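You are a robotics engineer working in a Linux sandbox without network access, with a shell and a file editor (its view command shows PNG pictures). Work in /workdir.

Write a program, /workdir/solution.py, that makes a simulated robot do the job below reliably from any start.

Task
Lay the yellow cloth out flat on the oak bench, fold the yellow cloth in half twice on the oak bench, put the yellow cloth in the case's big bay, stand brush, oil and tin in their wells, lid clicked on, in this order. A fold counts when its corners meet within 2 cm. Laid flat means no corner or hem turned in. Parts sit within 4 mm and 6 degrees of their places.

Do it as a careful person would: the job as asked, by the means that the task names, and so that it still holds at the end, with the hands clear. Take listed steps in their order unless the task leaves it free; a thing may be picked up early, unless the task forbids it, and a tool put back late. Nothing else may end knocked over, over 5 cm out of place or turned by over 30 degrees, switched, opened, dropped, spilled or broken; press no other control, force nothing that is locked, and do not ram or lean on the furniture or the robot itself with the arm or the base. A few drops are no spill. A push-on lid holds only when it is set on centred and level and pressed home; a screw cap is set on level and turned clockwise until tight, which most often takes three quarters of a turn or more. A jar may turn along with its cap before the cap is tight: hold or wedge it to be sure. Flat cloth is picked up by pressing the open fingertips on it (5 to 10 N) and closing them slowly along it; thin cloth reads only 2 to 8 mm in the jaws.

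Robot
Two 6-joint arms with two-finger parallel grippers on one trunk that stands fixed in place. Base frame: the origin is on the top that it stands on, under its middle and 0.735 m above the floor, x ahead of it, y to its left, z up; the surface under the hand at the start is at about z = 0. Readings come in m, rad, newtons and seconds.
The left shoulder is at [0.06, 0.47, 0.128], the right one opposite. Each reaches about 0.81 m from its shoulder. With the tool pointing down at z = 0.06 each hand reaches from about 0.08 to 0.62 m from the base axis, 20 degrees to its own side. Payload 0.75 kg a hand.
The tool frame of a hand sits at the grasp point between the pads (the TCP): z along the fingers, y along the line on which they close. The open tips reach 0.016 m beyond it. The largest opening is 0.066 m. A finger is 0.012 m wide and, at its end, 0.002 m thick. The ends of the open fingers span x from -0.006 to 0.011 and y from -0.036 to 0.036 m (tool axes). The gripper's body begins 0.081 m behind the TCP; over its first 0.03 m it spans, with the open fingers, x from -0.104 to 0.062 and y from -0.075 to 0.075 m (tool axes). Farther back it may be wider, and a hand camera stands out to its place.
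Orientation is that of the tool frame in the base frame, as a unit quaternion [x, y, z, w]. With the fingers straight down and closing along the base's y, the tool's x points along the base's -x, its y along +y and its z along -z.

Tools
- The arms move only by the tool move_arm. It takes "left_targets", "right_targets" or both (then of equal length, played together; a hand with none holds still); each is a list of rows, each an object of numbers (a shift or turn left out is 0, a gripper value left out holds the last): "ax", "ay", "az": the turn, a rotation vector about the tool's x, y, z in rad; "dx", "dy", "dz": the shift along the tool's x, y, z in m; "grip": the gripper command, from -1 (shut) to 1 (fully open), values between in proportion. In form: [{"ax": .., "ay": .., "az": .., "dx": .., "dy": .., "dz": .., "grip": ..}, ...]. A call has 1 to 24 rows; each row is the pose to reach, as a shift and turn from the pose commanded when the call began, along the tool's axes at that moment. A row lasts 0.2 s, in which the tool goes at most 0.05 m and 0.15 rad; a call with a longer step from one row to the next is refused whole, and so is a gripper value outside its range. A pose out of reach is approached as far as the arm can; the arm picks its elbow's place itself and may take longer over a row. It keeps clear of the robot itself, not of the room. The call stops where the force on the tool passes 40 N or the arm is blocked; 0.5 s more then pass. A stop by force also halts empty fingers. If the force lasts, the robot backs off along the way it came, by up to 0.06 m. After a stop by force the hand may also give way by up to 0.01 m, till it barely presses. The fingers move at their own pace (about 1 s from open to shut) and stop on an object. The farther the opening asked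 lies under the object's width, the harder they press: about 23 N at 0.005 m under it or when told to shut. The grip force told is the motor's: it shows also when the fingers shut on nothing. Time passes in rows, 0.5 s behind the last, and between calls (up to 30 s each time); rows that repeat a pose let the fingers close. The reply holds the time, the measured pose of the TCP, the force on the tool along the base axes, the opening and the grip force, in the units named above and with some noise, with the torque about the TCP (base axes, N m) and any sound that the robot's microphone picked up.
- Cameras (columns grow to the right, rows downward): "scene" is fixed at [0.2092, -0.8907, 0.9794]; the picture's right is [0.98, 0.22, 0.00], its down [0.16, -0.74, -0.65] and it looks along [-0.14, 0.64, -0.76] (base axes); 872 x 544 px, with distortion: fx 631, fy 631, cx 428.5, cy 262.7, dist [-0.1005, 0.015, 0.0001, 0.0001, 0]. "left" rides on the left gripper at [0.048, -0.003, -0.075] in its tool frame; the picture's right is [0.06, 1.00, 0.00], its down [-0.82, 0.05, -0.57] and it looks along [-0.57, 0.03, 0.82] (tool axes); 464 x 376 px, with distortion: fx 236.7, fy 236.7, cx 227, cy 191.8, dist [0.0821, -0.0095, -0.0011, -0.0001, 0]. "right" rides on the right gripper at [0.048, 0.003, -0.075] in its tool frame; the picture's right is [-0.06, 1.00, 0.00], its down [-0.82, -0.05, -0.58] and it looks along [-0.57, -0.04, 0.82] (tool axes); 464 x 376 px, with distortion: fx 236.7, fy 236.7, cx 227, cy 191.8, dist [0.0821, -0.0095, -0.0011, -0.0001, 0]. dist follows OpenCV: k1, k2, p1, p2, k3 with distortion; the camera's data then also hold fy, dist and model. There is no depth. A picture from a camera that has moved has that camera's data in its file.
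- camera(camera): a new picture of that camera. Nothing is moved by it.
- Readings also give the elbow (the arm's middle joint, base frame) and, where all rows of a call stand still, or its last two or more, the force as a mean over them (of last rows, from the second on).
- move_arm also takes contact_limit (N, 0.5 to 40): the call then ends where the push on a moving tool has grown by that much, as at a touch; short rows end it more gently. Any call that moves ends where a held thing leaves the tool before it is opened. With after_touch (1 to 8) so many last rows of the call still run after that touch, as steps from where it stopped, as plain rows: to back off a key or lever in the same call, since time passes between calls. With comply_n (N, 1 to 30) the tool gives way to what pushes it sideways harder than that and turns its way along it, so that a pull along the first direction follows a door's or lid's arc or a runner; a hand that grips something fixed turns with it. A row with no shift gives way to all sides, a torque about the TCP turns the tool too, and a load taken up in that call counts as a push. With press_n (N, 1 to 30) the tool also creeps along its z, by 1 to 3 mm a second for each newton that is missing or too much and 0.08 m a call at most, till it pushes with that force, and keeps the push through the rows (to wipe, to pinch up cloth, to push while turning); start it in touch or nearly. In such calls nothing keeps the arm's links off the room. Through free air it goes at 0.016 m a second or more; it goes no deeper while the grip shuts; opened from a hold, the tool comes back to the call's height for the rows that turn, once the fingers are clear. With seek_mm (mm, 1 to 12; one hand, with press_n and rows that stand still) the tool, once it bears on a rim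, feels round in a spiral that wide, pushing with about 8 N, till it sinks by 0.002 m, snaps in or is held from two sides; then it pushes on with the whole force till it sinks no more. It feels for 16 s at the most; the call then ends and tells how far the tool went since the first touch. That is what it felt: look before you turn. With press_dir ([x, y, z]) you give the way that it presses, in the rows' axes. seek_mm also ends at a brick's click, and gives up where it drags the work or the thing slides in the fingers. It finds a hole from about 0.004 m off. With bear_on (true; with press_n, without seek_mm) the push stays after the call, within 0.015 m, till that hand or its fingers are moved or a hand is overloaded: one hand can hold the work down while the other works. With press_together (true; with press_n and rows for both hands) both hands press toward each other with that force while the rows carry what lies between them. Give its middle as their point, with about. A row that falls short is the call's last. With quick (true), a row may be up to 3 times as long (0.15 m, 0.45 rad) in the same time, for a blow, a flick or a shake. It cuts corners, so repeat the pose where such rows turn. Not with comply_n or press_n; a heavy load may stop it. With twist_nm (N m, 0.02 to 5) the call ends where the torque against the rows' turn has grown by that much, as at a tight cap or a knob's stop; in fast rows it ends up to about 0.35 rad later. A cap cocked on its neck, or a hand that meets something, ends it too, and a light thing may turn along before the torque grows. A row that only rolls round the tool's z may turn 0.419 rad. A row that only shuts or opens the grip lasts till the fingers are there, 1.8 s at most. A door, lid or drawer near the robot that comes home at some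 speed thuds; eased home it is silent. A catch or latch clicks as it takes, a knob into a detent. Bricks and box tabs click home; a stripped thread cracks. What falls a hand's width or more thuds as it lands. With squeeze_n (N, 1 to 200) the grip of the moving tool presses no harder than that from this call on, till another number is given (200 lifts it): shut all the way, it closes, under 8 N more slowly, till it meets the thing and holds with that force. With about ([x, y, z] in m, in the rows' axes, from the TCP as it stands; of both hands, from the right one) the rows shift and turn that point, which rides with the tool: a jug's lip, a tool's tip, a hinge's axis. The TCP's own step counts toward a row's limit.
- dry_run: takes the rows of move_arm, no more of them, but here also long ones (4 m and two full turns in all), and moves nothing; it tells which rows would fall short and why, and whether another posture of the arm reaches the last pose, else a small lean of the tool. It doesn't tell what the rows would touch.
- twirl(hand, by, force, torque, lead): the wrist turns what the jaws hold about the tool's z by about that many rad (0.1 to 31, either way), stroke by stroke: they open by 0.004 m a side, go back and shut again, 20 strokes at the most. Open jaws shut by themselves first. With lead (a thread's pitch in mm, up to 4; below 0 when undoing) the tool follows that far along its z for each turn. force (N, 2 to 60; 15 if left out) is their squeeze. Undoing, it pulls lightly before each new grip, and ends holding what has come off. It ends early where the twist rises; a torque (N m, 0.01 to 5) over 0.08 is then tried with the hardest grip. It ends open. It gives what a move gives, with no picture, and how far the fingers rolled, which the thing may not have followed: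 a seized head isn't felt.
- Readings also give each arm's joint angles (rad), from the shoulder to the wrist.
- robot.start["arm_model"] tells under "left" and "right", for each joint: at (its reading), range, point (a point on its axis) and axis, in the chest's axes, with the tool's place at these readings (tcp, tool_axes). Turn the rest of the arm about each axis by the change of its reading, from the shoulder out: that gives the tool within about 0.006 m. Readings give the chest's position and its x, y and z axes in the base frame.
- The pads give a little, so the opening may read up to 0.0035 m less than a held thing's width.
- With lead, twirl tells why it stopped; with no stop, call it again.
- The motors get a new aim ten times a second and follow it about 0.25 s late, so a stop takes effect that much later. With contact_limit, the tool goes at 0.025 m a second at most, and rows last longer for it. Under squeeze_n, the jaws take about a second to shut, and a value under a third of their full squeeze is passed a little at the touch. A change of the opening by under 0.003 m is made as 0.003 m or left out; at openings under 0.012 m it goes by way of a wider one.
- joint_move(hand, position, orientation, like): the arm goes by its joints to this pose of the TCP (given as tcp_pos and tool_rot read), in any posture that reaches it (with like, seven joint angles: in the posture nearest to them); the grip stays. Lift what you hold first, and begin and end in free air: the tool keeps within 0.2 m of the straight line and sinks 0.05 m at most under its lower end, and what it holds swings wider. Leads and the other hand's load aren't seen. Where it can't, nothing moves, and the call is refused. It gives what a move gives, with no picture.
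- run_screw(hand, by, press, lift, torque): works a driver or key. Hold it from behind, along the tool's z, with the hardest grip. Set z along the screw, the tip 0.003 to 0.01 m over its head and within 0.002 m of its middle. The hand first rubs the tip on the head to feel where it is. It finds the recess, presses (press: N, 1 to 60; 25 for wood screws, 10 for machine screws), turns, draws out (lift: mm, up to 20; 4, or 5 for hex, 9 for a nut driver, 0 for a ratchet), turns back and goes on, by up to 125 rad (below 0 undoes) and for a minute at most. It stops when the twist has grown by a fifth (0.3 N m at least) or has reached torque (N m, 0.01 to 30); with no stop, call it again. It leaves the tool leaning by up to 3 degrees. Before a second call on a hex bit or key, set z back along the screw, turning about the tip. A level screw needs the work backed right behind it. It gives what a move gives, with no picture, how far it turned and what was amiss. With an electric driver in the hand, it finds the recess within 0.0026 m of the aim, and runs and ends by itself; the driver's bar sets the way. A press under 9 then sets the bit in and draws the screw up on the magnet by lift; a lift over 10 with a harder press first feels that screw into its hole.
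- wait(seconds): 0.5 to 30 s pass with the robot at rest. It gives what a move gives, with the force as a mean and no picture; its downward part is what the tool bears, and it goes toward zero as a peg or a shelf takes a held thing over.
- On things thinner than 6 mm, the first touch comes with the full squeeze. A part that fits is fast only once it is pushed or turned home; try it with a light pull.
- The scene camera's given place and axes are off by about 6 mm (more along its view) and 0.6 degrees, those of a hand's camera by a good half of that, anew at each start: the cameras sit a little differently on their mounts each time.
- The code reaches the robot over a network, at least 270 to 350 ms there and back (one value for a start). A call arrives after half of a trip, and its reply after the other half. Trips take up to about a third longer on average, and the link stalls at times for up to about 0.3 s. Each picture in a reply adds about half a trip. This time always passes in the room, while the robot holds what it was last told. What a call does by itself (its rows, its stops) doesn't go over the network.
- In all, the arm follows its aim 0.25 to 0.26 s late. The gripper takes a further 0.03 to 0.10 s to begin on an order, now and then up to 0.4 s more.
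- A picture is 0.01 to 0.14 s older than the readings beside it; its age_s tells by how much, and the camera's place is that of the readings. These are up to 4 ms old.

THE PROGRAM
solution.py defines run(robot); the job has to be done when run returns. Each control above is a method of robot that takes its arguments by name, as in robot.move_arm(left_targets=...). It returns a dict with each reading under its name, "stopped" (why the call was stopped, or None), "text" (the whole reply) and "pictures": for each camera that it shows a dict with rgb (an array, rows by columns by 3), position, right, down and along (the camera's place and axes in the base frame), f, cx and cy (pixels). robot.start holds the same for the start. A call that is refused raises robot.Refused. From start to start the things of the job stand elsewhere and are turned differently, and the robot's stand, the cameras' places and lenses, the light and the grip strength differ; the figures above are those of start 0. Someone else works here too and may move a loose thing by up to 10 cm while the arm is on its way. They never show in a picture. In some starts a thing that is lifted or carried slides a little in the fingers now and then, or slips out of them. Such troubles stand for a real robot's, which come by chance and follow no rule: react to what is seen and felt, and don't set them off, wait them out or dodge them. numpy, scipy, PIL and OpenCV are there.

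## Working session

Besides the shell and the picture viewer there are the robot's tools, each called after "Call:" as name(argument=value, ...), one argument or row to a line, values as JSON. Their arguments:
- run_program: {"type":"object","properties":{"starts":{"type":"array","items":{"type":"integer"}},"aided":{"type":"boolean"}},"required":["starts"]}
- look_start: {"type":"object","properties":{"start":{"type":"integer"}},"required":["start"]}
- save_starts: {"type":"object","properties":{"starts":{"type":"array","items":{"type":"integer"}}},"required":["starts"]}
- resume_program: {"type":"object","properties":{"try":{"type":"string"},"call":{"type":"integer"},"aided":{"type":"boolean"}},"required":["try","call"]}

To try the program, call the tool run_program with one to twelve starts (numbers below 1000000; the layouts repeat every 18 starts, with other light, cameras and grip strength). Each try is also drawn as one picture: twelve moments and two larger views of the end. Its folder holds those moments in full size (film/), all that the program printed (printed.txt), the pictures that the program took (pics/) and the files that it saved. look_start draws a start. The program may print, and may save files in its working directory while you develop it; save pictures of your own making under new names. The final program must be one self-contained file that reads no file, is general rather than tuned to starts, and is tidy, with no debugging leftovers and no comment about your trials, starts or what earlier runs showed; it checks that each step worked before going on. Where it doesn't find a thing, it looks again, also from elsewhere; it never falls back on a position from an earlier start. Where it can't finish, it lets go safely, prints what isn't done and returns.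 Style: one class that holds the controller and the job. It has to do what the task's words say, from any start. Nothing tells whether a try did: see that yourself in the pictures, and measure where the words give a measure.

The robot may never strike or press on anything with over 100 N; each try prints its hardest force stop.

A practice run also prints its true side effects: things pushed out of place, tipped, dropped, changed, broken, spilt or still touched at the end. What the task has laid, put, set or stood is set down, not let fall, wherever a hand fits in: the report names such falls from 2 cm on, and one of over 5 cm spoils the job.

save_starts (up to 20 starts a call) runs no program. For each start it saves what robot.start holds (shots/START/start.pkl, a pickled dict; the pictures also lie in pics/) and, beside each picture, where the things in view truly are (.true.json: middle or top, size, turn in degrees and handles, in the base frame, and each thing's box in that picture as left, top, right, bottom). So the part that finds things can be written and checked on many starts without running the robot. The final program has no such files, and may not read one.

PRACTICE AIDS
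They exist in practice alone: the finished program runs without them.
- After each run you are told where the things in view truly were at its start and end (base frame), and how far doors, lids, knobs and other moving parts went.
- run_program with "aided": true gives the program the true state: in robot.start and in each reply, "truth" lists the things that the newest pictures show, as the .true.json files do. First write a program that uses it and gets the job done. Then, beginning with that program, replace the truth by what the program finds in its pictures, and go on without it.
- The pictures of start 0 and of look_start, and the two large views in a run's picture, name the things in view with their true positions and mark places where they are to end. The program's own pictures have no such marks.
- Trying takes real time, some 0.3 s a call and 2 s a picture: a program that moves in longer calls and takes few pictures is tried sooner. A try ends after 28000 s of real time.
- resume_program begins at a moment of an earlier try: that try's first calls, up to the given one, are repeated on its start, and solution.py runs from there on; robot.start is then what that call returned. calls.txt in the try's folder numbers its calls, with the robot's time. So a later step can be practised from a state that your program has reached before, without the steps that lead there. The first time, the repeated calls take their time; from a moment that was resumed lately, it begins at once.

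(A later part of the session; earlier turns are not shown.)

```bash
cd /workdir/dev; cat parts/10_motion*
```

```text
class Job:
    """The controller and the job."""

    def __init__(self, robot):
        self.robot = robot
        self.reading = robot.start
        self.arms = {hand: self.describe_arm(hand) for hand in HANDS}
        self.errors = {"left": np.zeros(15), "right": np.zeros(15), "scene": np.zeros(6)}
        self.sightings = []
        self.wood = {}
        self.case = None
        self.places = {}
        self.feet = {}
        self.packed = []
        self.heap = None
        self.retry = False
        self.heard = ""
        self.done = []
        self.missed = []
        self.chance = np.random.default_rng(0)
        self.last_round = SimpleNamespace(points=[], edge=False, area=0.0)
        self.floor = dict.fromkeys(HANDS, 0.0)

    # ------------------------------------------------------------------ kinematics

    def describe_arm(self, hand):
        """Link sizes, joint ranges, camera mount and command state of one arm."""
        model = self.robot.start["arm_model"][hand]
        points = np.array(model["point"])
        sense = np.sign(model["axis"][0][2])
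        upper = points[3] - points[1]
        crank = np.arcsin(upper[:2] @ along(sense * model["at"][0]) / norm(upper)) - model["at"][1]
        zero = np.array([0, crank, -crank, 0, 0, 0])
        position, rotation = self.read_tool(hand)
        picture = self.robot.start["pictures"][hand]
        camera_axes = np.column_stack([picture["right"], picture["down"], picture["along"]])
        return SimpleNamespace(
            shoulder=points[1] + self.robot.start["chest position"],
            links=(norm(upper), norm(points[5] - points[3]), norm(model["tcp"] - points[5])),
            signs=np.array([sense, 1, 1, sense, 1, sense]),
            zero=zero,
            limits=np.array(model["range"])[[0, 1, 3, 4, 5, 6]] + zero[:, None],
            mount=(rotation.T @ (picture["position"] - position), turn(turn_of(rotation.T @ camera_axes))),
            command=(position, rotation),
            drift=np.zeros(6),
            goal=None,
        )

    def read_tool(self, hand):
        rotation = Rotation.from_quat(self.reading[f"{hand}_tool_rot"]).as_matrix()
        return np.array(self.reading[f"{hand}_tcp_pos"]), rotation

    def forward(self, hand, angles):
        """TCP pose at these joint angles."""
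        arm = self.arms[hand]
        waist = about_z(angles[0])
        upper, fore = waist @ about_y(angles[1]), waist @ about_y(angles[1] + angles[2])
        tool = fore @ about_z(angles[3]) @ about_y(angles[4]) @ about_z(angles[5])
        return arm.shoulder + np.column_stack([upper[:, 2], fore[:, 2], tool[:, 2]]) @ arm.links, tool

    def inverse(self, hand, position, rotation):
        """Joint angles for a TCP pose, elbow up and wrist unflipped."""
        arm = self.arms[hand]
        upper, fore, tool = arm.links
        wrist = position - tool * rotation[:, 2] - arm.shoulder
        waist = heading(wrist)
        elbow = np.arccos(np.clip((wrist @ wrist - upper**2 - fore**2) / (2 * upper * fore), -1, 1))
        lift = np.arctan2(norm(wrist[:2]), wrist[2]) - np.arctan2(fore * np.sin(elbow), upper + fore * np.cos(elbow))
        rest = (about_z(waist) @ about_y(lift + elbow)).T @ rotation
        return np.array([waist, lift, elbow, np.arctan2(rest[1, 2], rest[0, 2]),
                         np.arccos(np.clip(rest[2, 2], -1, 1)), np.arctan2(rest[2, 1], -rest[2, 0])])

    def true_tool(self, hand, angles, errors):
        position, rotation = self.forward(hand, angles + errors[:6])
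        return position + errors[6:9], rotation

    def pose(self, hand):
        """True pose of the fingertips."""
        position, rotation = self.true_tool(hand, self.inverse(hand, *self.read_tool(hand)), self.errors[hand])
        return position + rotation @ TIP, rotation

    def angles_for(self, hand, tip, rotation):
        """Joint readings at which the fingertips truly have this pose."""
        errors = self.errors[hand]
        return self.inverse(hand, tip - rotation @ TIP - errors[6:9], rotation) - errors[:6]

    def slack(self, hand, tip, rotation):
        """How far (rad) this pose keeps the joints from their ends, the arm from a stretch, the elbow from the room."""
        arm = self.arms[hand]
        angles = self.angles_for(hand, tip, rotation)
        elbow = arm.shoulder[1] + arm.links[0] * np.sin(angles[0]) * np.sin(angles[1])
        return min((angles - arm.limits[:, 0]).min(), (arm.limits[:, 1] - angles).min(),
                   angles[2] - 0.3, angles[4] - 0.2, 1.7 - abs(angles[3]), (ELBOW_LIMIT - elbow) / arm.links[0] + 0.05)

    def reachable(self, hand, tip, rotation, margin=0.1):
        """This rotation, leant to or from the shoulder as far as the arm needs it to hold the fingertips there."""
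        axis = np.cross(unit(at(np.asarray(tip)[:2] - SHOULDERS[hand], 0.0)), UP)
        best = (-np.inf, rotation)
        for lean, side in product(np.arange(0, 1.0, 0.05), (1, -1)):
            leant = turn(side * lean * axis) @ rotation
            best = max(best, (self.slack(hand, tip, leant), leant), key=lambda entry: entry[0])
            if best[0] > margin:
                break
        return best[1]

    def upright(self, hand, tip, yaw, lean=(0.0, 0.0)):
        """Fingers as nearly down as the arm can hold them there."""
        return self.reachable(hand, tip, hand_down(yaw, lean))

    def opening(self, hand):
        return self.reading[f"{hand}_opening"]

    # ------------------------------------------------------------------ motion

    def call(self, control, **arguments):
        reply = getattr(self.robot, control)(**arguments)
        if "left_tcp_pos" in reply:
            self.reading = reply
            self.heard += reply["text"].partition("heard:")[2]
        return reply

    def between(self, hand, start, end, count):
        """`count` poses on the straight way from one pose to another; big turns follow the joints."""
        first, last = self.angles_for(hand, *start), self.angles_for(hand, *end)
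        change = turn_of(start[1].T @ end[1])
        poses = []
        for share in np.arange(1, count + 1) / count:
            if abs(last[5] - first[5]) > 2.0 or norm(change) > 2.0:
                rotation = self.true_tool(hand, first + share * (last - first), self.errors[hand])[1]
            else:
                rotation = start[1] @ turn(share * change)
            poses.append((start[0] + share * (end[0] - start[0]), rotation))
        return poses

    def rows_needed(self, hand, start, end, step):
        rotations = [start[1]] + [rotation for _, rotation in self.between(hand, start, end, 6)]
        sweep = 6 * max(norm(turn_of(a.T @ b)) for a, b in zip(rotations, rotations[1:]))
        return max(1, int(np.ceil(max(norm(end[0] - start[0]) / step, sweep / 0.125))))

    def command_for(self, hand, angles, before):
        """Pose to command so that the soft joints, coming from `before`, end at `angles`."""
        arm = self.arms[hand]
        arm.drift = np.clip(arm.drift + (angles - before) / 0.004, -1, 1)
        out = np.sin(angles[1])
        sag = np.array([0, 0.013 + 0.014 * out, 0.007, 0, 0, 0])
        friction = np.array([0.002, 0.011 + 0.007 * out, 0.005, 0.001, 0.002, 0.002])
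        return self.forward(hand, angles - sag + friction * arm.drift)

    def move(self, ways, step=0.04, free=True, **options):
        """Take the hands together through waypoints: {hand: [(tip, rotation[, opening]), ...]}.

        `free` says that nothing holds the hands back (or along which axes): what they end off by is fed into the next move.
        Returns why the move stopped early, or None.
        """
        poses = {hand: [self.pose(hand)] for hand in ways}
        openings = {hand: [] for hand in ways}
        for points in zip(*ways.values()):
            ends = {hand: (np.asarray(point[0], float), point[1]) for hand, point in zip(ways, points)}
            count = max(self.rows_needed(hand, poses[hand][-1], ends[hand], step) for hand in ways)
            for hand, point in zip(ways, points):
                poses[hand] += self.between(hand, poses[hand][-1], ends[hand], count)
                openings[hand] += [point[2] if len(point) > 2 else None] * count
        commands = {}
        for hand in ways:
            angles = [self.angles_for(hand, *pose) for pose in poses[hand]]
            commands[hand] = [(*self.command_for(hand, now, before), opening)
                              for before, now, opening in zip(angles, angles[1:], openings[hand])]
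            self.arms[hand].goal = poses[hand][-1]
        stopped = self.send(commands, **options)
        if not stopped:
            for hand in ways:
                arm = self.arms[hand]
                off = (self.pose(hand)[0] - arm.goal[0]) * free
                if norm(off) < 0.03:
                    arm.command = (arm.command[0] + 0.7 * off, arm.command[1])
        return stopped

    def send(self, commands, **options):
        """Play commanded TCP poses {hand: [(position, rotation, opening), ...]} as rows of move_arm."""
        rows = {hand: [] for hand in commands}
        last = {hand: self.arms[hand].command for hand in commands}
        for targets in zip(*commands.values()):
            changes = {hand: (target[0] - last[hand][0], turn_of(last[hand][1].T @ target[1]))
                       for hand, target in zip(commands, targets)}
            count = max(int(max(norm(shift) / 0.048, norm(spin) / 0.145)) + 1 for shift, spin in changes.values())
            for hand, target in zip(commands, targets):
                shift, spin = changes[hand]
                rows[hand] += [(last[hand][0] + shift * k / count, last[hand][1] @ turn(spin * k / count), target[2])
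                               for k in range(1, count + 1)]
                last[hand] = target[:2]
        total = len(next(iter(rows.values())))
        size = int(np.ceil(total / np.ceil(total / 22)))
        for first in range(0, total, size):
            part = {hand: rows[hand][first:first + size] for hand in rows}
            reply = self.call("move_arm", **options,
                              **{f"{hand}_targets": [self.row(hand, *row) for row in part[hand]] for hand in part})
            for hand in part:
                self.track_command(hand, part[hand], reply)
            if reply["stopped"] or "hand out of reach" in reply["text"]:
                return reply["stopped"] or "out of reach"
        return None

    def row(self, hand, position, rotation, opening):
        origin, axes = self.arms[hand].command
        values = np.r_[axes.T @ (position - origin), turn_of(axes.T @ rotation)]
        row = dict(zip(("dx", "dy", "dz", "ax", "ay", "az"), values.tolist()))
        if opening is not None:
            row["grip"] = float(np.clip(2 * opening / OPEN - 1, -1, 1))
        return row

    def track_command(self, hand, rows, reply):
        """Keep track of the commanded pose, which the readings do not tell."""
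        arm = self.arms[hand]
        if f"{hand} hand out of reach" in reply["text"]:
            arm.command = self.read_tool(hand)
        elif reply["stopped"]:
            position, rotation = self.read_tool(hand)
            corners = [arm.command] + [row[:2] for row in rows]
            passed = [(a[0] + share * (b[0] - a[0]), a[1] @ turn(share * turn_of(a[1].T @ b[1])))
                      for a, b in zip(corners, corners[1:]) for share in np.linspace(0, 1, 9)]
            nearest = min(passed, key=lambda pose: norm(pose[0] - position) + 0.1 * norm(turn_of(pose[1].T @ rotation)))
            arm.command = nearest if norm(nearest[0] - position) < 0.02 else (position, rotation)
        else:
            arm.command = rows[-1][:2]

    def go(self, hand, *points, **options):
        """One hand through waypoints."""
        return self.move({hand: list(points)}, **options)

    def route(self, hand, start, end, height):
        """Waypoints from one pose to another: up to `height`, round the shoulder, and down."""
        shoulder = SHOULDERS[hand]
        ways = [tip[:2] - shoulder for tip, _ in (start, end)]
        first, last = (np.array([norm(way), heading(way), max(tip[2], height)]) for way, (tip, _) in zip(ways, (start, end)))
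        count = max(1, int(np.ceil(max(norm(ways[1] - ways[0]) / 0.12, abs(last[1] - first[1]) / 0.35))))
        points = []
        for (radius, angle, z), (_, turned) in zip(np.linspace(first, last, count + 1),
                                                   [start] + self.between(hand, start, end, count)):
            point = at(shoulder + radius * along(angle), z)
            points.append((point, self.reachable(hand, point, turned, 0.05)))
        return points[int(start[0][2] > height - 0.005):len(points) - int(end[0][2] > height - 0.005)] + [end]

    def clearance(self, points, spare=None):
        """Least distance of points from the case, the heap of cloth and the things on the bench, but for `spare`.

        A fourth column makes the points balls of that radius.
        """
        points, radii = points[:, :3], points[:, 3:].sum(1)
        gaps = [np.maximum(norm(points[:, :2] - foot[:2]) - THINGS[name].radius, points[:, 2] - foot[2] - THINGS[name].height) - radii
                for name, foot in self.feet.items() if name != spare and (name, spare) != ("tin", "lid")]
        if self.case is not None:
            local = np.abs((points - at(self.case, 0.0)) @ about_z(self.case[2]))
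            outside = (local[:, :2] - CASE_HALF).max(1)
            gaps.append(np.minimum(np.maximum(np.abs(outside + CASE_WALL / 2) - CASE_WALL / 2, points[:, 2] - CASE_RIM),
                                   np.maximum(outside, points[:, 2] - CASE_FLOOR)) - radii)
        if self.heap is not None:
            cells = (points[:, :2] - map_points((0, 0))) * 1000
            gaps.append(np.maximum(np.maximum(sample(self.heap, cells[:, ::-1], 1.0), points[:, 2] - 0.035) - radii, 0.002))
        return min((gap.min() for gap in gaps), default=1.0)

    def things_gap(self, tip, rotation, opening, spare=None):
        """The clearance of a gripper."""
        return min(self.clearance(np.c_[balls(tip, rotation), GRIPPER[:, 3]][1:], spare),
                   self.clearance(finger_points(tip, rotation, opening), spare))

    def way_gap(self, hand, points):
        """Least clearance of a hand, once under way, along these waypoints."""
        there = self.pose(other(hand))
        poses = [self.pose(hand)]
        for point in points:
            poses += self.between(hand, poses[-1], point, 3)
        return min(min(hands_gap(pose, there) - 0.01, room_gap(*pose), self.things_gap(*pose, OPEN),
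                       self.slack(hand, *pose) + 0.01) for pose in poses[1:])

    def travel(self, hand, tip, rotation, opening=None, height=0.14, **options):
        """One hand to a pose, over whatever stands on the bench and round the other hand."""
        start, end = self.pose(hand), (np.asarray(tip, float), rotation)
        way = self.route(hand, start, end, height)
        gap = self.way_gap(hand, way)
        wanted = min(0.012, self.way_gap(hand, [start]), hands_gap(end, self.pose(other(hand))) - 0.01,
                     room_gap(*end), self.things_gap(*end, OPEN)) - 0.003
        for reach, rise, angle in product((0.07, 0.14), (0.02, 0.1), np.arange(8) * np.pi / 4):
            if gap >= wanted:
                break
            shift = at(reach * along(angle), rise)
            leave, arrive = (start[0] + shift, start[1]), (end[0] + shift, end[1])
            for detour in ([leave] + self.route(hand, leave, end, height), self.route(hand, start, arrive, height) + [end]):
                gap, way = max((gap, way), (self.way_gap(hand, detour), detour), key=lambda entry: entry[0])
        if gap < wanted:
            self.note("tight way", hand, round(gap, 3), start[0], end[0], np.min([[hands_gap(p, self.pose(other(hand))), room_gap(*p), self.things_gap(*p, OPEN), self.slack(hand, *p)] for p in way], axis=0), self.angles_for(hand, *start), self.angles_for(hand, *end))
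        return self.go(hand, *[(*point, opening) for point in way], **options)

    def settle(self, *hands, within=0.001, tries=3):
        """Trim the hands onto their goals."""
        for _ in range(tries):
            off = [hand for hand in hands if norm(self.pose(hand)[0] - self.arms[hand].goal[0]) > within]
            if not off:
                return
            self.move({hand: [self.arms[hand].goal] for hand in off})

    def descend(self, hand, depth, step=0.002, push=3.5, trimmed=0.0):
        """Lower a hand from its goal in small steps until it bears with this force, or lags as if it did.

        For the first `trimmed` metres it is steered sideways too.
        """
        tip, rotation = self.arms[hand].goal
        forces, lags = [], []
        for drop in np.arange(step, depth + step / 2, step):
            stopped = self.go(hand, (tip - drop * UP, rotation), free=np.array([1, 1, 0]) * (drop < trimmed))
            forces.append(self.reading[f"{hand}_force"][2])
            lags.append(self.pose(hand)[0][2] - tip[2] + drop)
            friction = np.clip(np.median(forces[:3]), 4.5, 12.0)
            if stopped or forces[-1] > friction + push or lags[-1] > min(lags) + 0.0008 * push:
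                break
        self.note("descend", hand, np.round(forces, 0), np.round(np.array(lags) * 1000, 1)[-4:], self.pose(hand)[0])

    def set_jaws(self, hands, openings, **options):
        """Run the jaws through these openings while the hands keep their commanded poses."""
        return self.send({hand: [(*self.arms[hand].command, opening) for opening in openings] for hand in hands},
                         **options)

    def sync(self, hand):
        """Make the commanded pose known by a joint move to where the hand is."""
        arm = self.arms[hand]
        position, rotation = self.read_tool(hand)
        joints = np.insert((self.inverse(hand, position, rotation) - arm.zero) * arm.signs, 2, 0.0)
        try:
            self.call("joint_move", hand=hand, position=position.tolist(),
                      orientation=Rotation.from_matrix(rotation).as_quat().tolist(), like=joints.tolist())
        except self.robot.Refused:
            pass
        arm.command = (position, rotation)
        arm.goal = self.pose(hand)
```

```bash
cd /workdir/dev; cat parts/30_cloth_see* parts/40_cloth_do*
```

```text
    # ------------------------------------------------------------------ seeing the cloth

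    def map_cloth(self, views, z=0.003):
        """The cloth's outline from above, as these views show it, or None."""
        points = grid(*MAP_RANGE, 0.001, z)
        total, weights, close = (np.zeros(points.shape[:2], np.float32) for _ in range(3))
        for view in views:
            pixels = project(view, points)
            rays = view.pos - points
            steep = rays[..., 2] / norm(rays)
            seen = in_picture(view, pixels) & (sample(view.robot, pixels) < 0.5) & (rays @ view.rot[:, 2] < 0)
            weight = seen * steep**8 / rays[..., 2] ** 3
            total += weight * sample(view.yellowness - view.redness, pixels)
            weights += weight
            if view.camera in HANDS:
                close = np.maximum(close, seen * steep)
        yellow = total / (weights + 1e-9)
        count, labels = cv2.connectedComponents(cv2.morphologyEx((yellow > 0.34).astype(np.uint8), cv2.MORPH_OPEN, disc(1)))
        strong = np.bincount(labels[yellow > 0.55], minlength=count)
        strong[0] = 0
        if strong.max() < 3000:
            return None
        parts = np.isin(labels, np.flatnonzero((strong > 150) & (strong > 0.4 * np.bincount(labels.ravel()))))
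        joined = cv2.morphologyEx((parts | (labels == strong.argmax())).astype(np.uint8), cv2.MORPH_CLOSE, disc(3))
        border = max(cv2.findContours(joined, cv2.RETR_EXTERNAL, cv2.CHAIN_APPROX_NONE)[0], key=cv2.contourArea)
        mask = cv2.fillPoly(np.zeros_like(joined), [border], 1)
        outline = resample(gaussian_filter1d(map_points(border[:, 0, ::-1]), 1.2, axis=0, mode="wrap"))
        area = cross(outline, np.roll(outline, -1, 0)).sum() / 2
        rim = cv2.morphologyEx(mask, cv2.MORPH_GRADIENT, disc(8))
        return SimpleNamespace(outline=outline if area > 0 else outline[::-1], area=abs(area), mask=mask, views=views,
                               middle=map_points(np.argwhere(mask).mean(0)), unseen=rim & (close < 0.8))

    def look_down(self, hand, spot, height):
        """A view of a spot from above it; the other hand makes room."""
        tip = at(spot, height)
        toward = heading(spot - SHOULDERS[hand])
        choices = [(tip - at(back * along(toward), 0.0), toward + shift) for back in np.arange(0.0, 0.25, 0.03)
                   for shift in (0.0, 0.8, -0.8)]
        poses = [(point, hand_viewing(point, at(spot, 0.0), yaw)) for point, yaw in choices]
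        pose = next((pose for pose in poses if self.slack(hand, *pose) > 0.05 and room_gap(*pose) > 0.01), None)
        if pose is None:
            return None
        self.make_room(other(hand), pose)
        self.travel(hand, *pose, OPEN)
        return self.look(hand)

    def make_room(self, hand, pose):
        """Park this hand if it is near a pose that the other one is to take."""
        if hands_gap(self.pose(hand), pose) < 0.12 or norm(self.pose(hand)[0][:2] - pose[0][:2]) < 0.3:
            self.park(hand)

    def survey_cloth(self, spot=None, z=0.003):
        """Map the cloth, looking down on it until all of its outline is seen."""
        views = [self.look("scene")]
        cloth = self.map_cloth(views, z)
        spots = [cloth.middle] if spot is None and cloth else [] if spot is None else [spot]
        spots += [CLOTH_SPOT + [0.0, y] for y in (0.0, 0.2, -0.2)]
        for _ in range(6):
            hand = "left" if spots[0][1] > -0.03 else "right"
            view = self.look_down(hand, spots.pop(0), 0.27)
            views += [view] if view else []
            cloth = self.map_cloth(views, z)
            if cloth:
                count, _, stats, middles = cv2.connectedComponentsWithStats(cloth.unseen)
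                if count == 1 or stats[1:, 4].max() < 150:
                    break
                spots = [map_points(middles[1 + stats[1:, 4].argmax(), ::-1])]
            elif not spots:
                break
        if cloth is None:
            raise Unfinished("the cloth was not found")
        return cloth

    def cloth_tips(self, cloth):
        """Tips of the outline: place, way inward, and how much each looks like a true corner."""
        outline = cloth.outline
        fine, middle, coarse = (tip_angles(outline, reach) for reach in (7, 15, 30))
        blend = fine + middle + 0.5 * coarse
        tips = []
        for k in np.flatnonzero((blend == minimum_filter1d(blend, 41, mode="wrap")) & (middle < 2.6)):
            ahead, behind = (unit(outline[(k + step) % len(outline)] - outline[k]) for step in (28, -28))
            inward = heading(ahead) + coarse[k] / 2
            score = -2.0 * max(0, fine[k] - 1.8) - 1.5 * max(0, middle[k] - 1.75) - max(0, abs(coarse[k] - 1.55) - 0.25)
            tips.append(cloth_tip(outline[k], wrap(inward), pointed=middle[k] < 2.1, score=score))
        return tips

    def fit_box(self, cloth):
        """The outline as a four-sided figure: its corners, and how far the outline strays from it."""
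        outline = cloth.outline
        corners = cv2.boxPoints(cv2.minAreaRect((outline * 1000).astype(np.float32))).astype(float) / 1000
        if cross(corners[1] - corners[0], corners[2] - corners[1]) < 0:
            corners = corners[::-1]
        marks = [int(norm(outline - corner).argmin()) for corner in corners]
        lines, bulge = [], 0.0
        for start, end in zip(marks, np.roll(marks, -1)):
            side = np.roll(outline, -start, 0)[:(end - start) % len(outline)]
            if len(side) < 40:
                return None
            line = cv2.fitLine(side[12:-12].astype(np.float32), cv2.DIST_L1, 0, 1e-4, 1e-4).ravel().astype(float)
            lines.append((line[2:], line[:2]))
            bulge = max(bulge, np.abs(cross(line[:2], side[12:-12] - line[2:])).max())
        corners = np.array([p + d * cross(q - p, e) / (cross(d, e) + 1e-9)
                            for (p, d), (q, e) in zip(lines, lines[-1:] + lines[:-1])])
        return SimpleNamespace(corners=corners, tips=outline[marks], bulge=bulge,
                               sides=norm(np.roll(corners, -1, 0) - corners),
                               blunt=np.array([norm(outline - corner).min() for corner in corners]),
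                               points=minimum_filter1d(tip_angles(outline, 10), 13, mode="wrap")[marks])

    # ------------------------------------------------------------------ handling the cloth

    def press_way(self, hand):
        """The way to press, in the rows' axes, so that the soft arm pushes straight down."""
        arm = self.arms[hand]
        outward = unit(self.pose(hand)[0][:2] - SHOULDERS[hand])
        return (arm.command[1].T @ unit(at(-0.3 * outward, -1.0))).tolist()

    def holds_cloth(self, *hands):
        return all(0.0005 < self.opening(hand) < 0.02 for hand in hands)

    def plan_bite(self, hand, tip, sense, avoid=None, floor=0.0):
        """A pinch at a tip of the cloth's outline: one finger beside the cloth, the other on it; or None.

        The hand tilts about its closing line where it must.
        """
        waist = heading(tip.point - SHOULDERS[hand])
        yaw = waist + wrap(tip.inward + sense * np.pi / 2 - waist)
        for tilt in (0.0, 0.15, -0.15, 0.3, -0.3, 0.45, -0.45):
            bite = SimpleNamespace(**vars(tip), yaw=yaw, tilt=tilt)
            self.aim_bite(bite, bite.point, bite.layers)
            poses = [(at(xy, floor + z), bite.rotation) for xy, z in ((bite.spot, 0.0), (bite.spot, 0.05), (bite.grip, 0.0))]
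            if self.things_gap(*poses[0], bite.opening) > 0.005 and all(
                    self.slack(hand, *pose) > 0.05 and room_gap(*pose) > 0.012
                    and (avoid is None or hands_gap(pose, avoid) > 0.015) for pose in poses):
                return bite
        return None

    @staticmethod
    def aim_bite(bite, point, layers):
        """Set where the jaws come down and end, and how they roll as they close, so that the outer finger scrapes the bench."""
        bite.point = point
        bite.spot, bite.grip = (point + (share * bite.opening - bite.outside) * along(bite.inward) for share in (0.5, 1.0))
        bite.openings = np.linspace(bite.opening, 0, int(bite.opening / 0.006) + 1)
        rolls = (layers - 0.7) * PRESSED_LAYER / np.clip(bite.openings, 0.015, bite.opening - bite.outside - 0.006)
        bite.rotations = [hand_down(bite.yaw, bite.tilt * along(bite.yaw) + roll * (bite.outside > 0) * along(bite.inward))
                          for roll in rolls]
        bite.rotation = bite.rotations[0]

    def plan_bites(self, tips, senses):
        """Pinches for both hands (left, right), with a pose in which the left one waits for the right; or None."""
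        left, free = self.plan_bite("left", tips[0], senses[0]), self.plan_bite("right", tips[1], senses[1])
        if not left or not free:
            return None
        tip, toward = at(left.grip, 0.016), heading(tips[1].point - tips[0].point)
        best = None
        for lean, aside in [(0.0, 0.0), *product((0.35, 0.55, 0.75), (0.0, 0.6, -0.6, 1.1, -1.1))]:
            waiting = self.upright("left", tip, left.yaw, lean * along(toward + aside))
            clear = self.slack("left", tip, waiting) > 0.05 and min(room_gap(tip, waiting), self.things_gap(tip, waiting, 0.0)) > 0.01
            right = clear and self.plan_bite("right", tips[1], senses[1], (tip, waiting))
            cost = right and abs(left.tilt) + abs(right.tilt) + 0.2 * lean
            if right and (best is None or cost < best.cost):
                best = SimpleNamespace(left=left, right=right, waiting=waiting, cost=cost)
                if abs(right.tilt) <= abs(free.tilt):
                    break
        return best

    def sight_tip(self, hand, bite):
        """Where the hovering hand sees the tip that it is to pinch, or None."""
        view = self.look(hand)
        band = 0.018 if bite.pointed else 0.003
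        points = at(bite.point, 0.0) + grid((-0.03, 0.04), (-band, band + 0.0005), 0.001, LAYER) @ about_z(bite.inward).T
        yellow = sample(view.yellowness - view.redness, project(view, points)) > 0.34
        inside = np.flatnonzero(np.convolve(yellow.any(1), np.ones(8), "valid") == 8)
        if not len(inside):
            return None
        first = inside[0]
        if first == 0:
            return None if yellow[0].mean() > 0.5 else bite.point
        return points[first, int(round(np.nonzero(yellow[first:first + 3])[1].mean())), :2]

    def nip(self, hand, bite, floor=0.0):
        """Press the open fingertips down, close them toward the inner one and lift a little; says whether they hold cloth."""
        spot, rotation, opening = bite.spot, bite.rotation, bite.opening
        heights = (floor + 0.035, floor + 0.007 + PRESSED_LAYER * bite.layers)
        if self.go(hand, *[(at(spot, z), rotation, opening) for z in heights], step=0.008):
            return False
        position, axes = self.arms[hand].command
        rows = [(position + at((opening - now) / 2 * along(bite.inward), 0.0) - (turned - rotation) @ TIP,
                 turned @ rotation.T @ axes, now) for turned, now in zip(bite.rotations, bite.openings)]
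        if self.send({hand: rows[:1] * 4 + rows + rows[-1:] * 5}, press_n=8, press_dir=self.press_way(hand)):
            self.set_jaws([hand], [0.0] * 3)
        self.st(hand, 'closed')
        self.floor[hand] = self.pose(hand)[0][2] - floor - PRESSED_LAYER * bite.layers - 0.005 * abs(bite.tilt)
        self.go(hand, *[(at(bite.grip, floor + 0.02), rotation)] * 2)
        self.note("pinch", hand, bite.point, "yaw", round(bite.yaw, 2), "tilt", bite.tilt, self.holds_cloth(hand), self.opening(hand))
        if self.holds_cloth(hand):
            return True
        self.set_jaws([hand], [0.02] * 2)
        return False

    def pinch(self, hand, bite):
        """Look at a tip of the cloth from close above and take it, in up to three ways."""
        for again, extra in enumerate((0.0, -1.0, 1.5)):
            if self.travel(hand, at(bite.spot, 0.0) - 0.06 * bite.rotation[:, 2], bite.rotation, OPEN,
                           height=0.04 if again else 0.09):
                return False
            point = self.sight_tip(hand, bite)
            self.note("sighted", hand, None if point is None else ((point - bite.point) * 1000).round())
            if point is None:
                return False
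            bite.opening += 0.004 * bool(again)
            self.aim_bite(bite, point, bite.layers + extra)
            if self.nip(hand, bite):
                return True
        return False

    def take(self, bites):
        """Pinch with the left hand and then with the right; if either fails, both let go."""
        self.make_room("right", (at(bites.left.spot, 0.05), bites.left.rotation))
        for hand, bite in zip(HANDS, (bites.left, bites.right)):
            if not self.pinch(hand, bite):
                self.missed.append(bite.point)
                self.let_go(hand)
                if hand == "right":
                    self.set_down("left")
                return False
            if hand == "left":
                self.go("left", (at(bite.grip, 0.016), bites.waiting))
        return True

    def left_behind(self, hand, bite):
        """Whether the raised hand sees a layer that still lies where it pinched."""
        view = self.look(hand)
        pixels = project(view, at(bite.point, 0.0) + grid((0.002, 0.02), (-0.012, 0.012), 0.002, LAYER) @ about_z(bite.inward).T)
        seen = in_picture(view, pixels) & (sample(view.robot, pixels) < 0.5)
        yellow = sample(view.yellowness - view.redness, pixels) > 0.34
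        self.note("left behind", hand, seen.mean().round(2), (yellow & seen).sum() / max(1, seen.sum()))
        return (yellow & seen).sum() > 0.3 * max(seen.sum(), 20)

    def hang(self, bites, middle, span, yaws):
        """Lift the pinched cloth until it hangs from both hands, side by side over `middle`."""
        left, right = bites.left.grip, bites.right.grip
        start, angle, apart = (left + right) / 2, heading(left - right), norm(left - right)
        first = {"left": bites.left.yaw, "right": bites.right.yaw}
        self.move_pair(*[self.pair(start + share * (middle - start), apart + share * (span - apart), z,
                                   {hand: first[hand] + share * (yaws[hand] - first[hand]) for hand in HANDS},
                                   angle + share * wrap(np.pi / 2 - angle))
                         for share, z in ((0.0, 0.05), (0.1, 0.13), (0.35, 0.22), (0.7, 0.3), (1.0, 0.34))], step=0.03)

    def set_down(self, *hands):
        """Lower these hands to the bench and let the cloth go."""
        self.move({hand: [(at(self.pose(hand)[0], 0.012), self.pose(hand)[1])] for hand in hands}, step=0.02)
        self.let_go(*hands)

    def let_go(self, *hands, rise=0.08):
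        """Open the jaws a little where they are and draw the hands back."""
        self.set_jaws(hands, [min(OPEN, max(self.opening(hand) for hand in hands) + 0.014)] * 2)
        poses = {hand: self.pose(hand) for hand in hands}
        self.move({hand: [(tip - 0.025 * rotation[:, 2] + z * UP, rotation) for z in (0.005, rise)]
                   for hand, (tip, rotation) in poses.items()}, step=0.015)

    def let_go_flat(self, layers, forward, spots):
        """Let go of an edge that lies toward `forward`, and press out the arches which the pinches leave in it.

        `spots` are where the shut fingertips press, forward and outward of where they held it.
        """
        grips = {hand: self.pose(hand) for hand in HANDS}
        across = unit(grips["left"][0] - grips["right"][0])[:2]

        def visit(stops, **options):
            self.move({hand: [(at(tip[:2] + ahead * forward + side * out * across, self.floor[hand] + z), rotation, opening)
                              for ahead, out, z, opening in stops]
                       for (hand, (tip, rotation)), side in zip(grips.items(), (1, -1))}, **options)

        stack = LAYER * layers
        visit([(0.0, 0.0, stack + 0.005, 0.016)] * 2 + [(0.012, 0.0, stack + 0.012, 0.016), (0.024, 0.0, stack + 0.03, 0.016),
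                                                      (0.02, 0.0, 0.055, 0.016)], step=0.008)
        self.C("released")
        visit([(*spots[0], 0.055, 0.0)] * 2)
        for spot in spots:
            visit([(*spot, z, 0.0) for z in (stack + 0.018, stack + 0.006, stack / 2 - 0.004, stack / 2 - 0.004, stack + 0.018)],
                  step=0.008, free=False)
            self.C("ironed")
        visit([(*spots[-1], 0.09, 0.02)])

    def pair(self, middle, span, z, yaws, angle=np.pi / 2, lean=(0.0, 0.0)):
        """Poses of both hands, `span` apart with the left one toward `angle`, leaning apart as far as needed."""
        best = (-np.inf, None)
        for apart, both in product(np.arange(0.0, 0.75, 0.07), (0.0, 0.1, 0.2)):
            poses = {}
            for hand, side in zip(HANDS, (1, -1)):
                tip = at(middle + side * span / 2 * along(angle), z)
                poses[hand] = (tip, self.upright(hand, tip, yaws[hand], lean - (both + side * apart) * along(angle)))
            gap = min(hands_gap(*poses.values()) - 0.025, *(room_gap(*pose) - 0.015 for pose in poses.values()))
            best = max(best, (gap - 0.01 * apart, poses), key=lambda entry: entry[0])
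            if gap > 0:
                return poses
        return best[1]

    def move_pair(self, *pairs, **options):
        return self.move({hand: [pair[hand] for pair in pairs] for hand in HANDS}, **options)

    # ------------------------------------------------------------------ laying the cloth flat

    def fetch(self, cloth):
        """Pinch the cloth wherever one hand gets at it, and lay it down in the middle of the bench."""
        cells = np.argwhere(cv2.erode(cloth.mask, disc(25)) if cloth.area > 0.015 else cloth.mask)
        for point in map_points(self.chance.permutation(cells)[:60]):
            hand = "left" if point[1] > 0.0 else "right"
            local = (at(point, 0.0) - at(self.case, 0.0)) @ about_z(self.case[2])
            in_bay = (np.abs(local - BAY_MIDDLE)[:2] < BAY_HALF - 0.03).all()
            tip = cloth_tip(point, heading(cloth.middle - point), layers=2)
            tip.opening, tip.outside = 0.055, -0.001
            bites = [self.plan_bite(hand, tip, sense, floor=0.011 * in_bay) for sense in (1, -1)]
            bite = next((bite for bite in bites if bite), None)
            if bite and (in_bay or not self.ground(at(point, 0.0))):
                break
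        else:
            raise Unfinished("the cloth lies where the hands cannot take it")
        self.park(other(hand))
        self.travel(hand, at(bite.spot, 0.08), bite.rotation, OPEN)
        if self.nip(hand, bite, 0.007 * in_bay):
            away = unit(CLOTH_SPOT - bite.grip if norm(CLOTH_SPOT - bite.grip) > 0.1 else [-1.0, 0.0])
            tips = [at(bite.grip, 0.15), at((bite.grip + CLOTH_SPOT) / 2 - 0.05 * away, 0.3)] + [
                at(CLOTH_SPOT + ahead * away, z) for ahead, z in ((-0.07, 0.3), (0.0, 0.18), (0.06, 0.07), (0.09, 0.025))]
            self.go(hand, *[(tip, self.upright(hand, tip, bite.yaw)) for tip in tips], step=0.025)
        self.let_go(hand)

    def plan_spread(self, tips, middle):
        """How the hands take these two tips (left, right) and turn to lay the cloth by them, or None."""
        across = tips[0].point - tips[1].point
        side = np.sign(cross(middle - tips[1].point, across))
        swing = wrap(np.pi / 2 - heading(across))
        plans = []
        for senses in product((1, -1), repeat=2):
            bites = self.plan_bites(tips, senses)
            if bites:
                yaws = {hand: bite.yaw + swing + np.clip(wrap(heading([side, -sign]) - bite.inward - swing), -0.9, 0.9)
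                        for hand, bite, sign in zip(HANDS, (bites.left, bites.right), (1, -1))}
                roll = max(abs(yaws["left"] + 1), abs(yaws["right"] - 1))
                if roll < 2.45:
                    plans.append(SimpleNamespace(bites=bites, yaws=yaws, side=side, tips=tips,
                                                 cost=0.6 * bites.cost + 0.1 * roll + 0.5 * max(0, abs(swing) - 1.3)))
        return min(plans, key=lambda plan: plan.cost, default=None)

    def choose_spread(self, cloth):
        """The best two tips to spread the cloth by: like corners, an edge's length apart and on one side of it."""
        last = self.last_round
        gained = cloth.area > last.area + 0.012
        tips = self.cloth_tips(cloth)
        for tip in tips:
            if any(norm(tip.point - point) < 0.05 for point in last.points):
                tip.score += -1.5 if not gained else 0.1 if last.edge else -0.5
            tip.score += 0.2 * self.chance.random() - sum(norm(tip.point - point) < 0.03 for point in self.missed[-4:])
            if last.edge and cloth.area < 0.058:
                tip.opening, tip.outside = 0.05, -0.008
        rated = []
        for two in combinations(tips, 2):
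            two = sorted(two, key=lambda tip: -tip.point[1])
            across = two[0].point - two[1].point
            offsets = cross(unit(across), cloth.outline - two[1].point)
            beyond = min(offsets.max(), -offsets.min())
            if norm(across) > 0.12:
                rated.append((two[0].score + two[1].score - 10 * beyond
                              - 5 * max(0, 0.29 - norm(across)) - 30 * max(0, norm(across) - 0.33), two))
        plans = []
        for rating, two in sorted(rated, key=lambda entry: -entry[0]):
            if plans and rating < max(score for score, _ in plans):
                break
            for order in (two, two[::-1]):
                plan = self.plan_spread(order, cloth.middle) if order[0].point[1] > order[1].point[1] - 0.08 else None
                if plan:
                    plans.append((rating - plan.cost, plan))
        return max(plans, key=lambda entry: entry[0], default=(0, None))[1]

    def stretch(self, middle, span, z, yaws):
        """Draw the hands apart until the soft arms lag because the cloth is taut; returns the taut length."""
        least = 0.003
        while span < 0.335 and self.holds_cloth(*HANDS):
            span += 0.012
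            self.move_pair(self.pair(middle, span, z, yaws), step=0.004, free=False)
            lag = span - norm(self.pose("left")[0] - self.pose("right")[0])
            least = min(least, max(lag, 0.0))
            if lag - least > 0.006:
                return span - 1.8 * lag
        return span

    def spread(self, cloth, plan):
        """Take two tips, lift the cloth, stretch it and lay it down while drawing it along the bench."""
        if not self.take(plan.bites):
            return
        span = min(norm(plan.bites.left.grip - plan.bites.right.grip), 0.27)
        middle = CLOTH_SPOT + [0.06 * plan.side, 0.0]
        self.hang(plan.bites, middle, span, plan.yaws)
        span = self.stretch(middle, span, 0.34, plan.yaws)
        self.C(f"span {span:.3f} {self.opening('left')} {self.opening('right')}")
        y = CLOTH_SPOT[1] + max(0.0, span - 0.28) / 2
        stages = LAY_NEAR if plan.side > 0 else LAY_FAR
        holding = [hand for hand in HANDS if self.holds_cloth(hand)]
        if len(holding) == 1:
            hand, = holding
            self.park(other(hand))
            tips = [np.array([x, y, z]) for x, z in stages]
            self.go(hand, *[(tip, self.upright(hand, tip, plan.yaws[hand])) for tip in tips], step=0.025)
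        elif holding:
            self.move_pair(*[self.pair(np.array([x, y]), span, z, plan.yaws, lean=np.array([2.5 * max(0, x - 0.48), 0.0]))
                             for x, z in stages], step=0.02)
        edge = self.holds_cloth(*HANDS) and 0.245 < span < 0.305
        self.missed = []
        self.last_round = SimpleNamespace(points=[self.pose(hand)[0][:2] for hand in holding], edge=edge, area=cloth.area)
        if edge:
            self.let_go_flat(1, np.array([-plan.side, 0.0]), CORNER_SPOTS)
        else:
            self.let_go(*(holding or HANDS))
```

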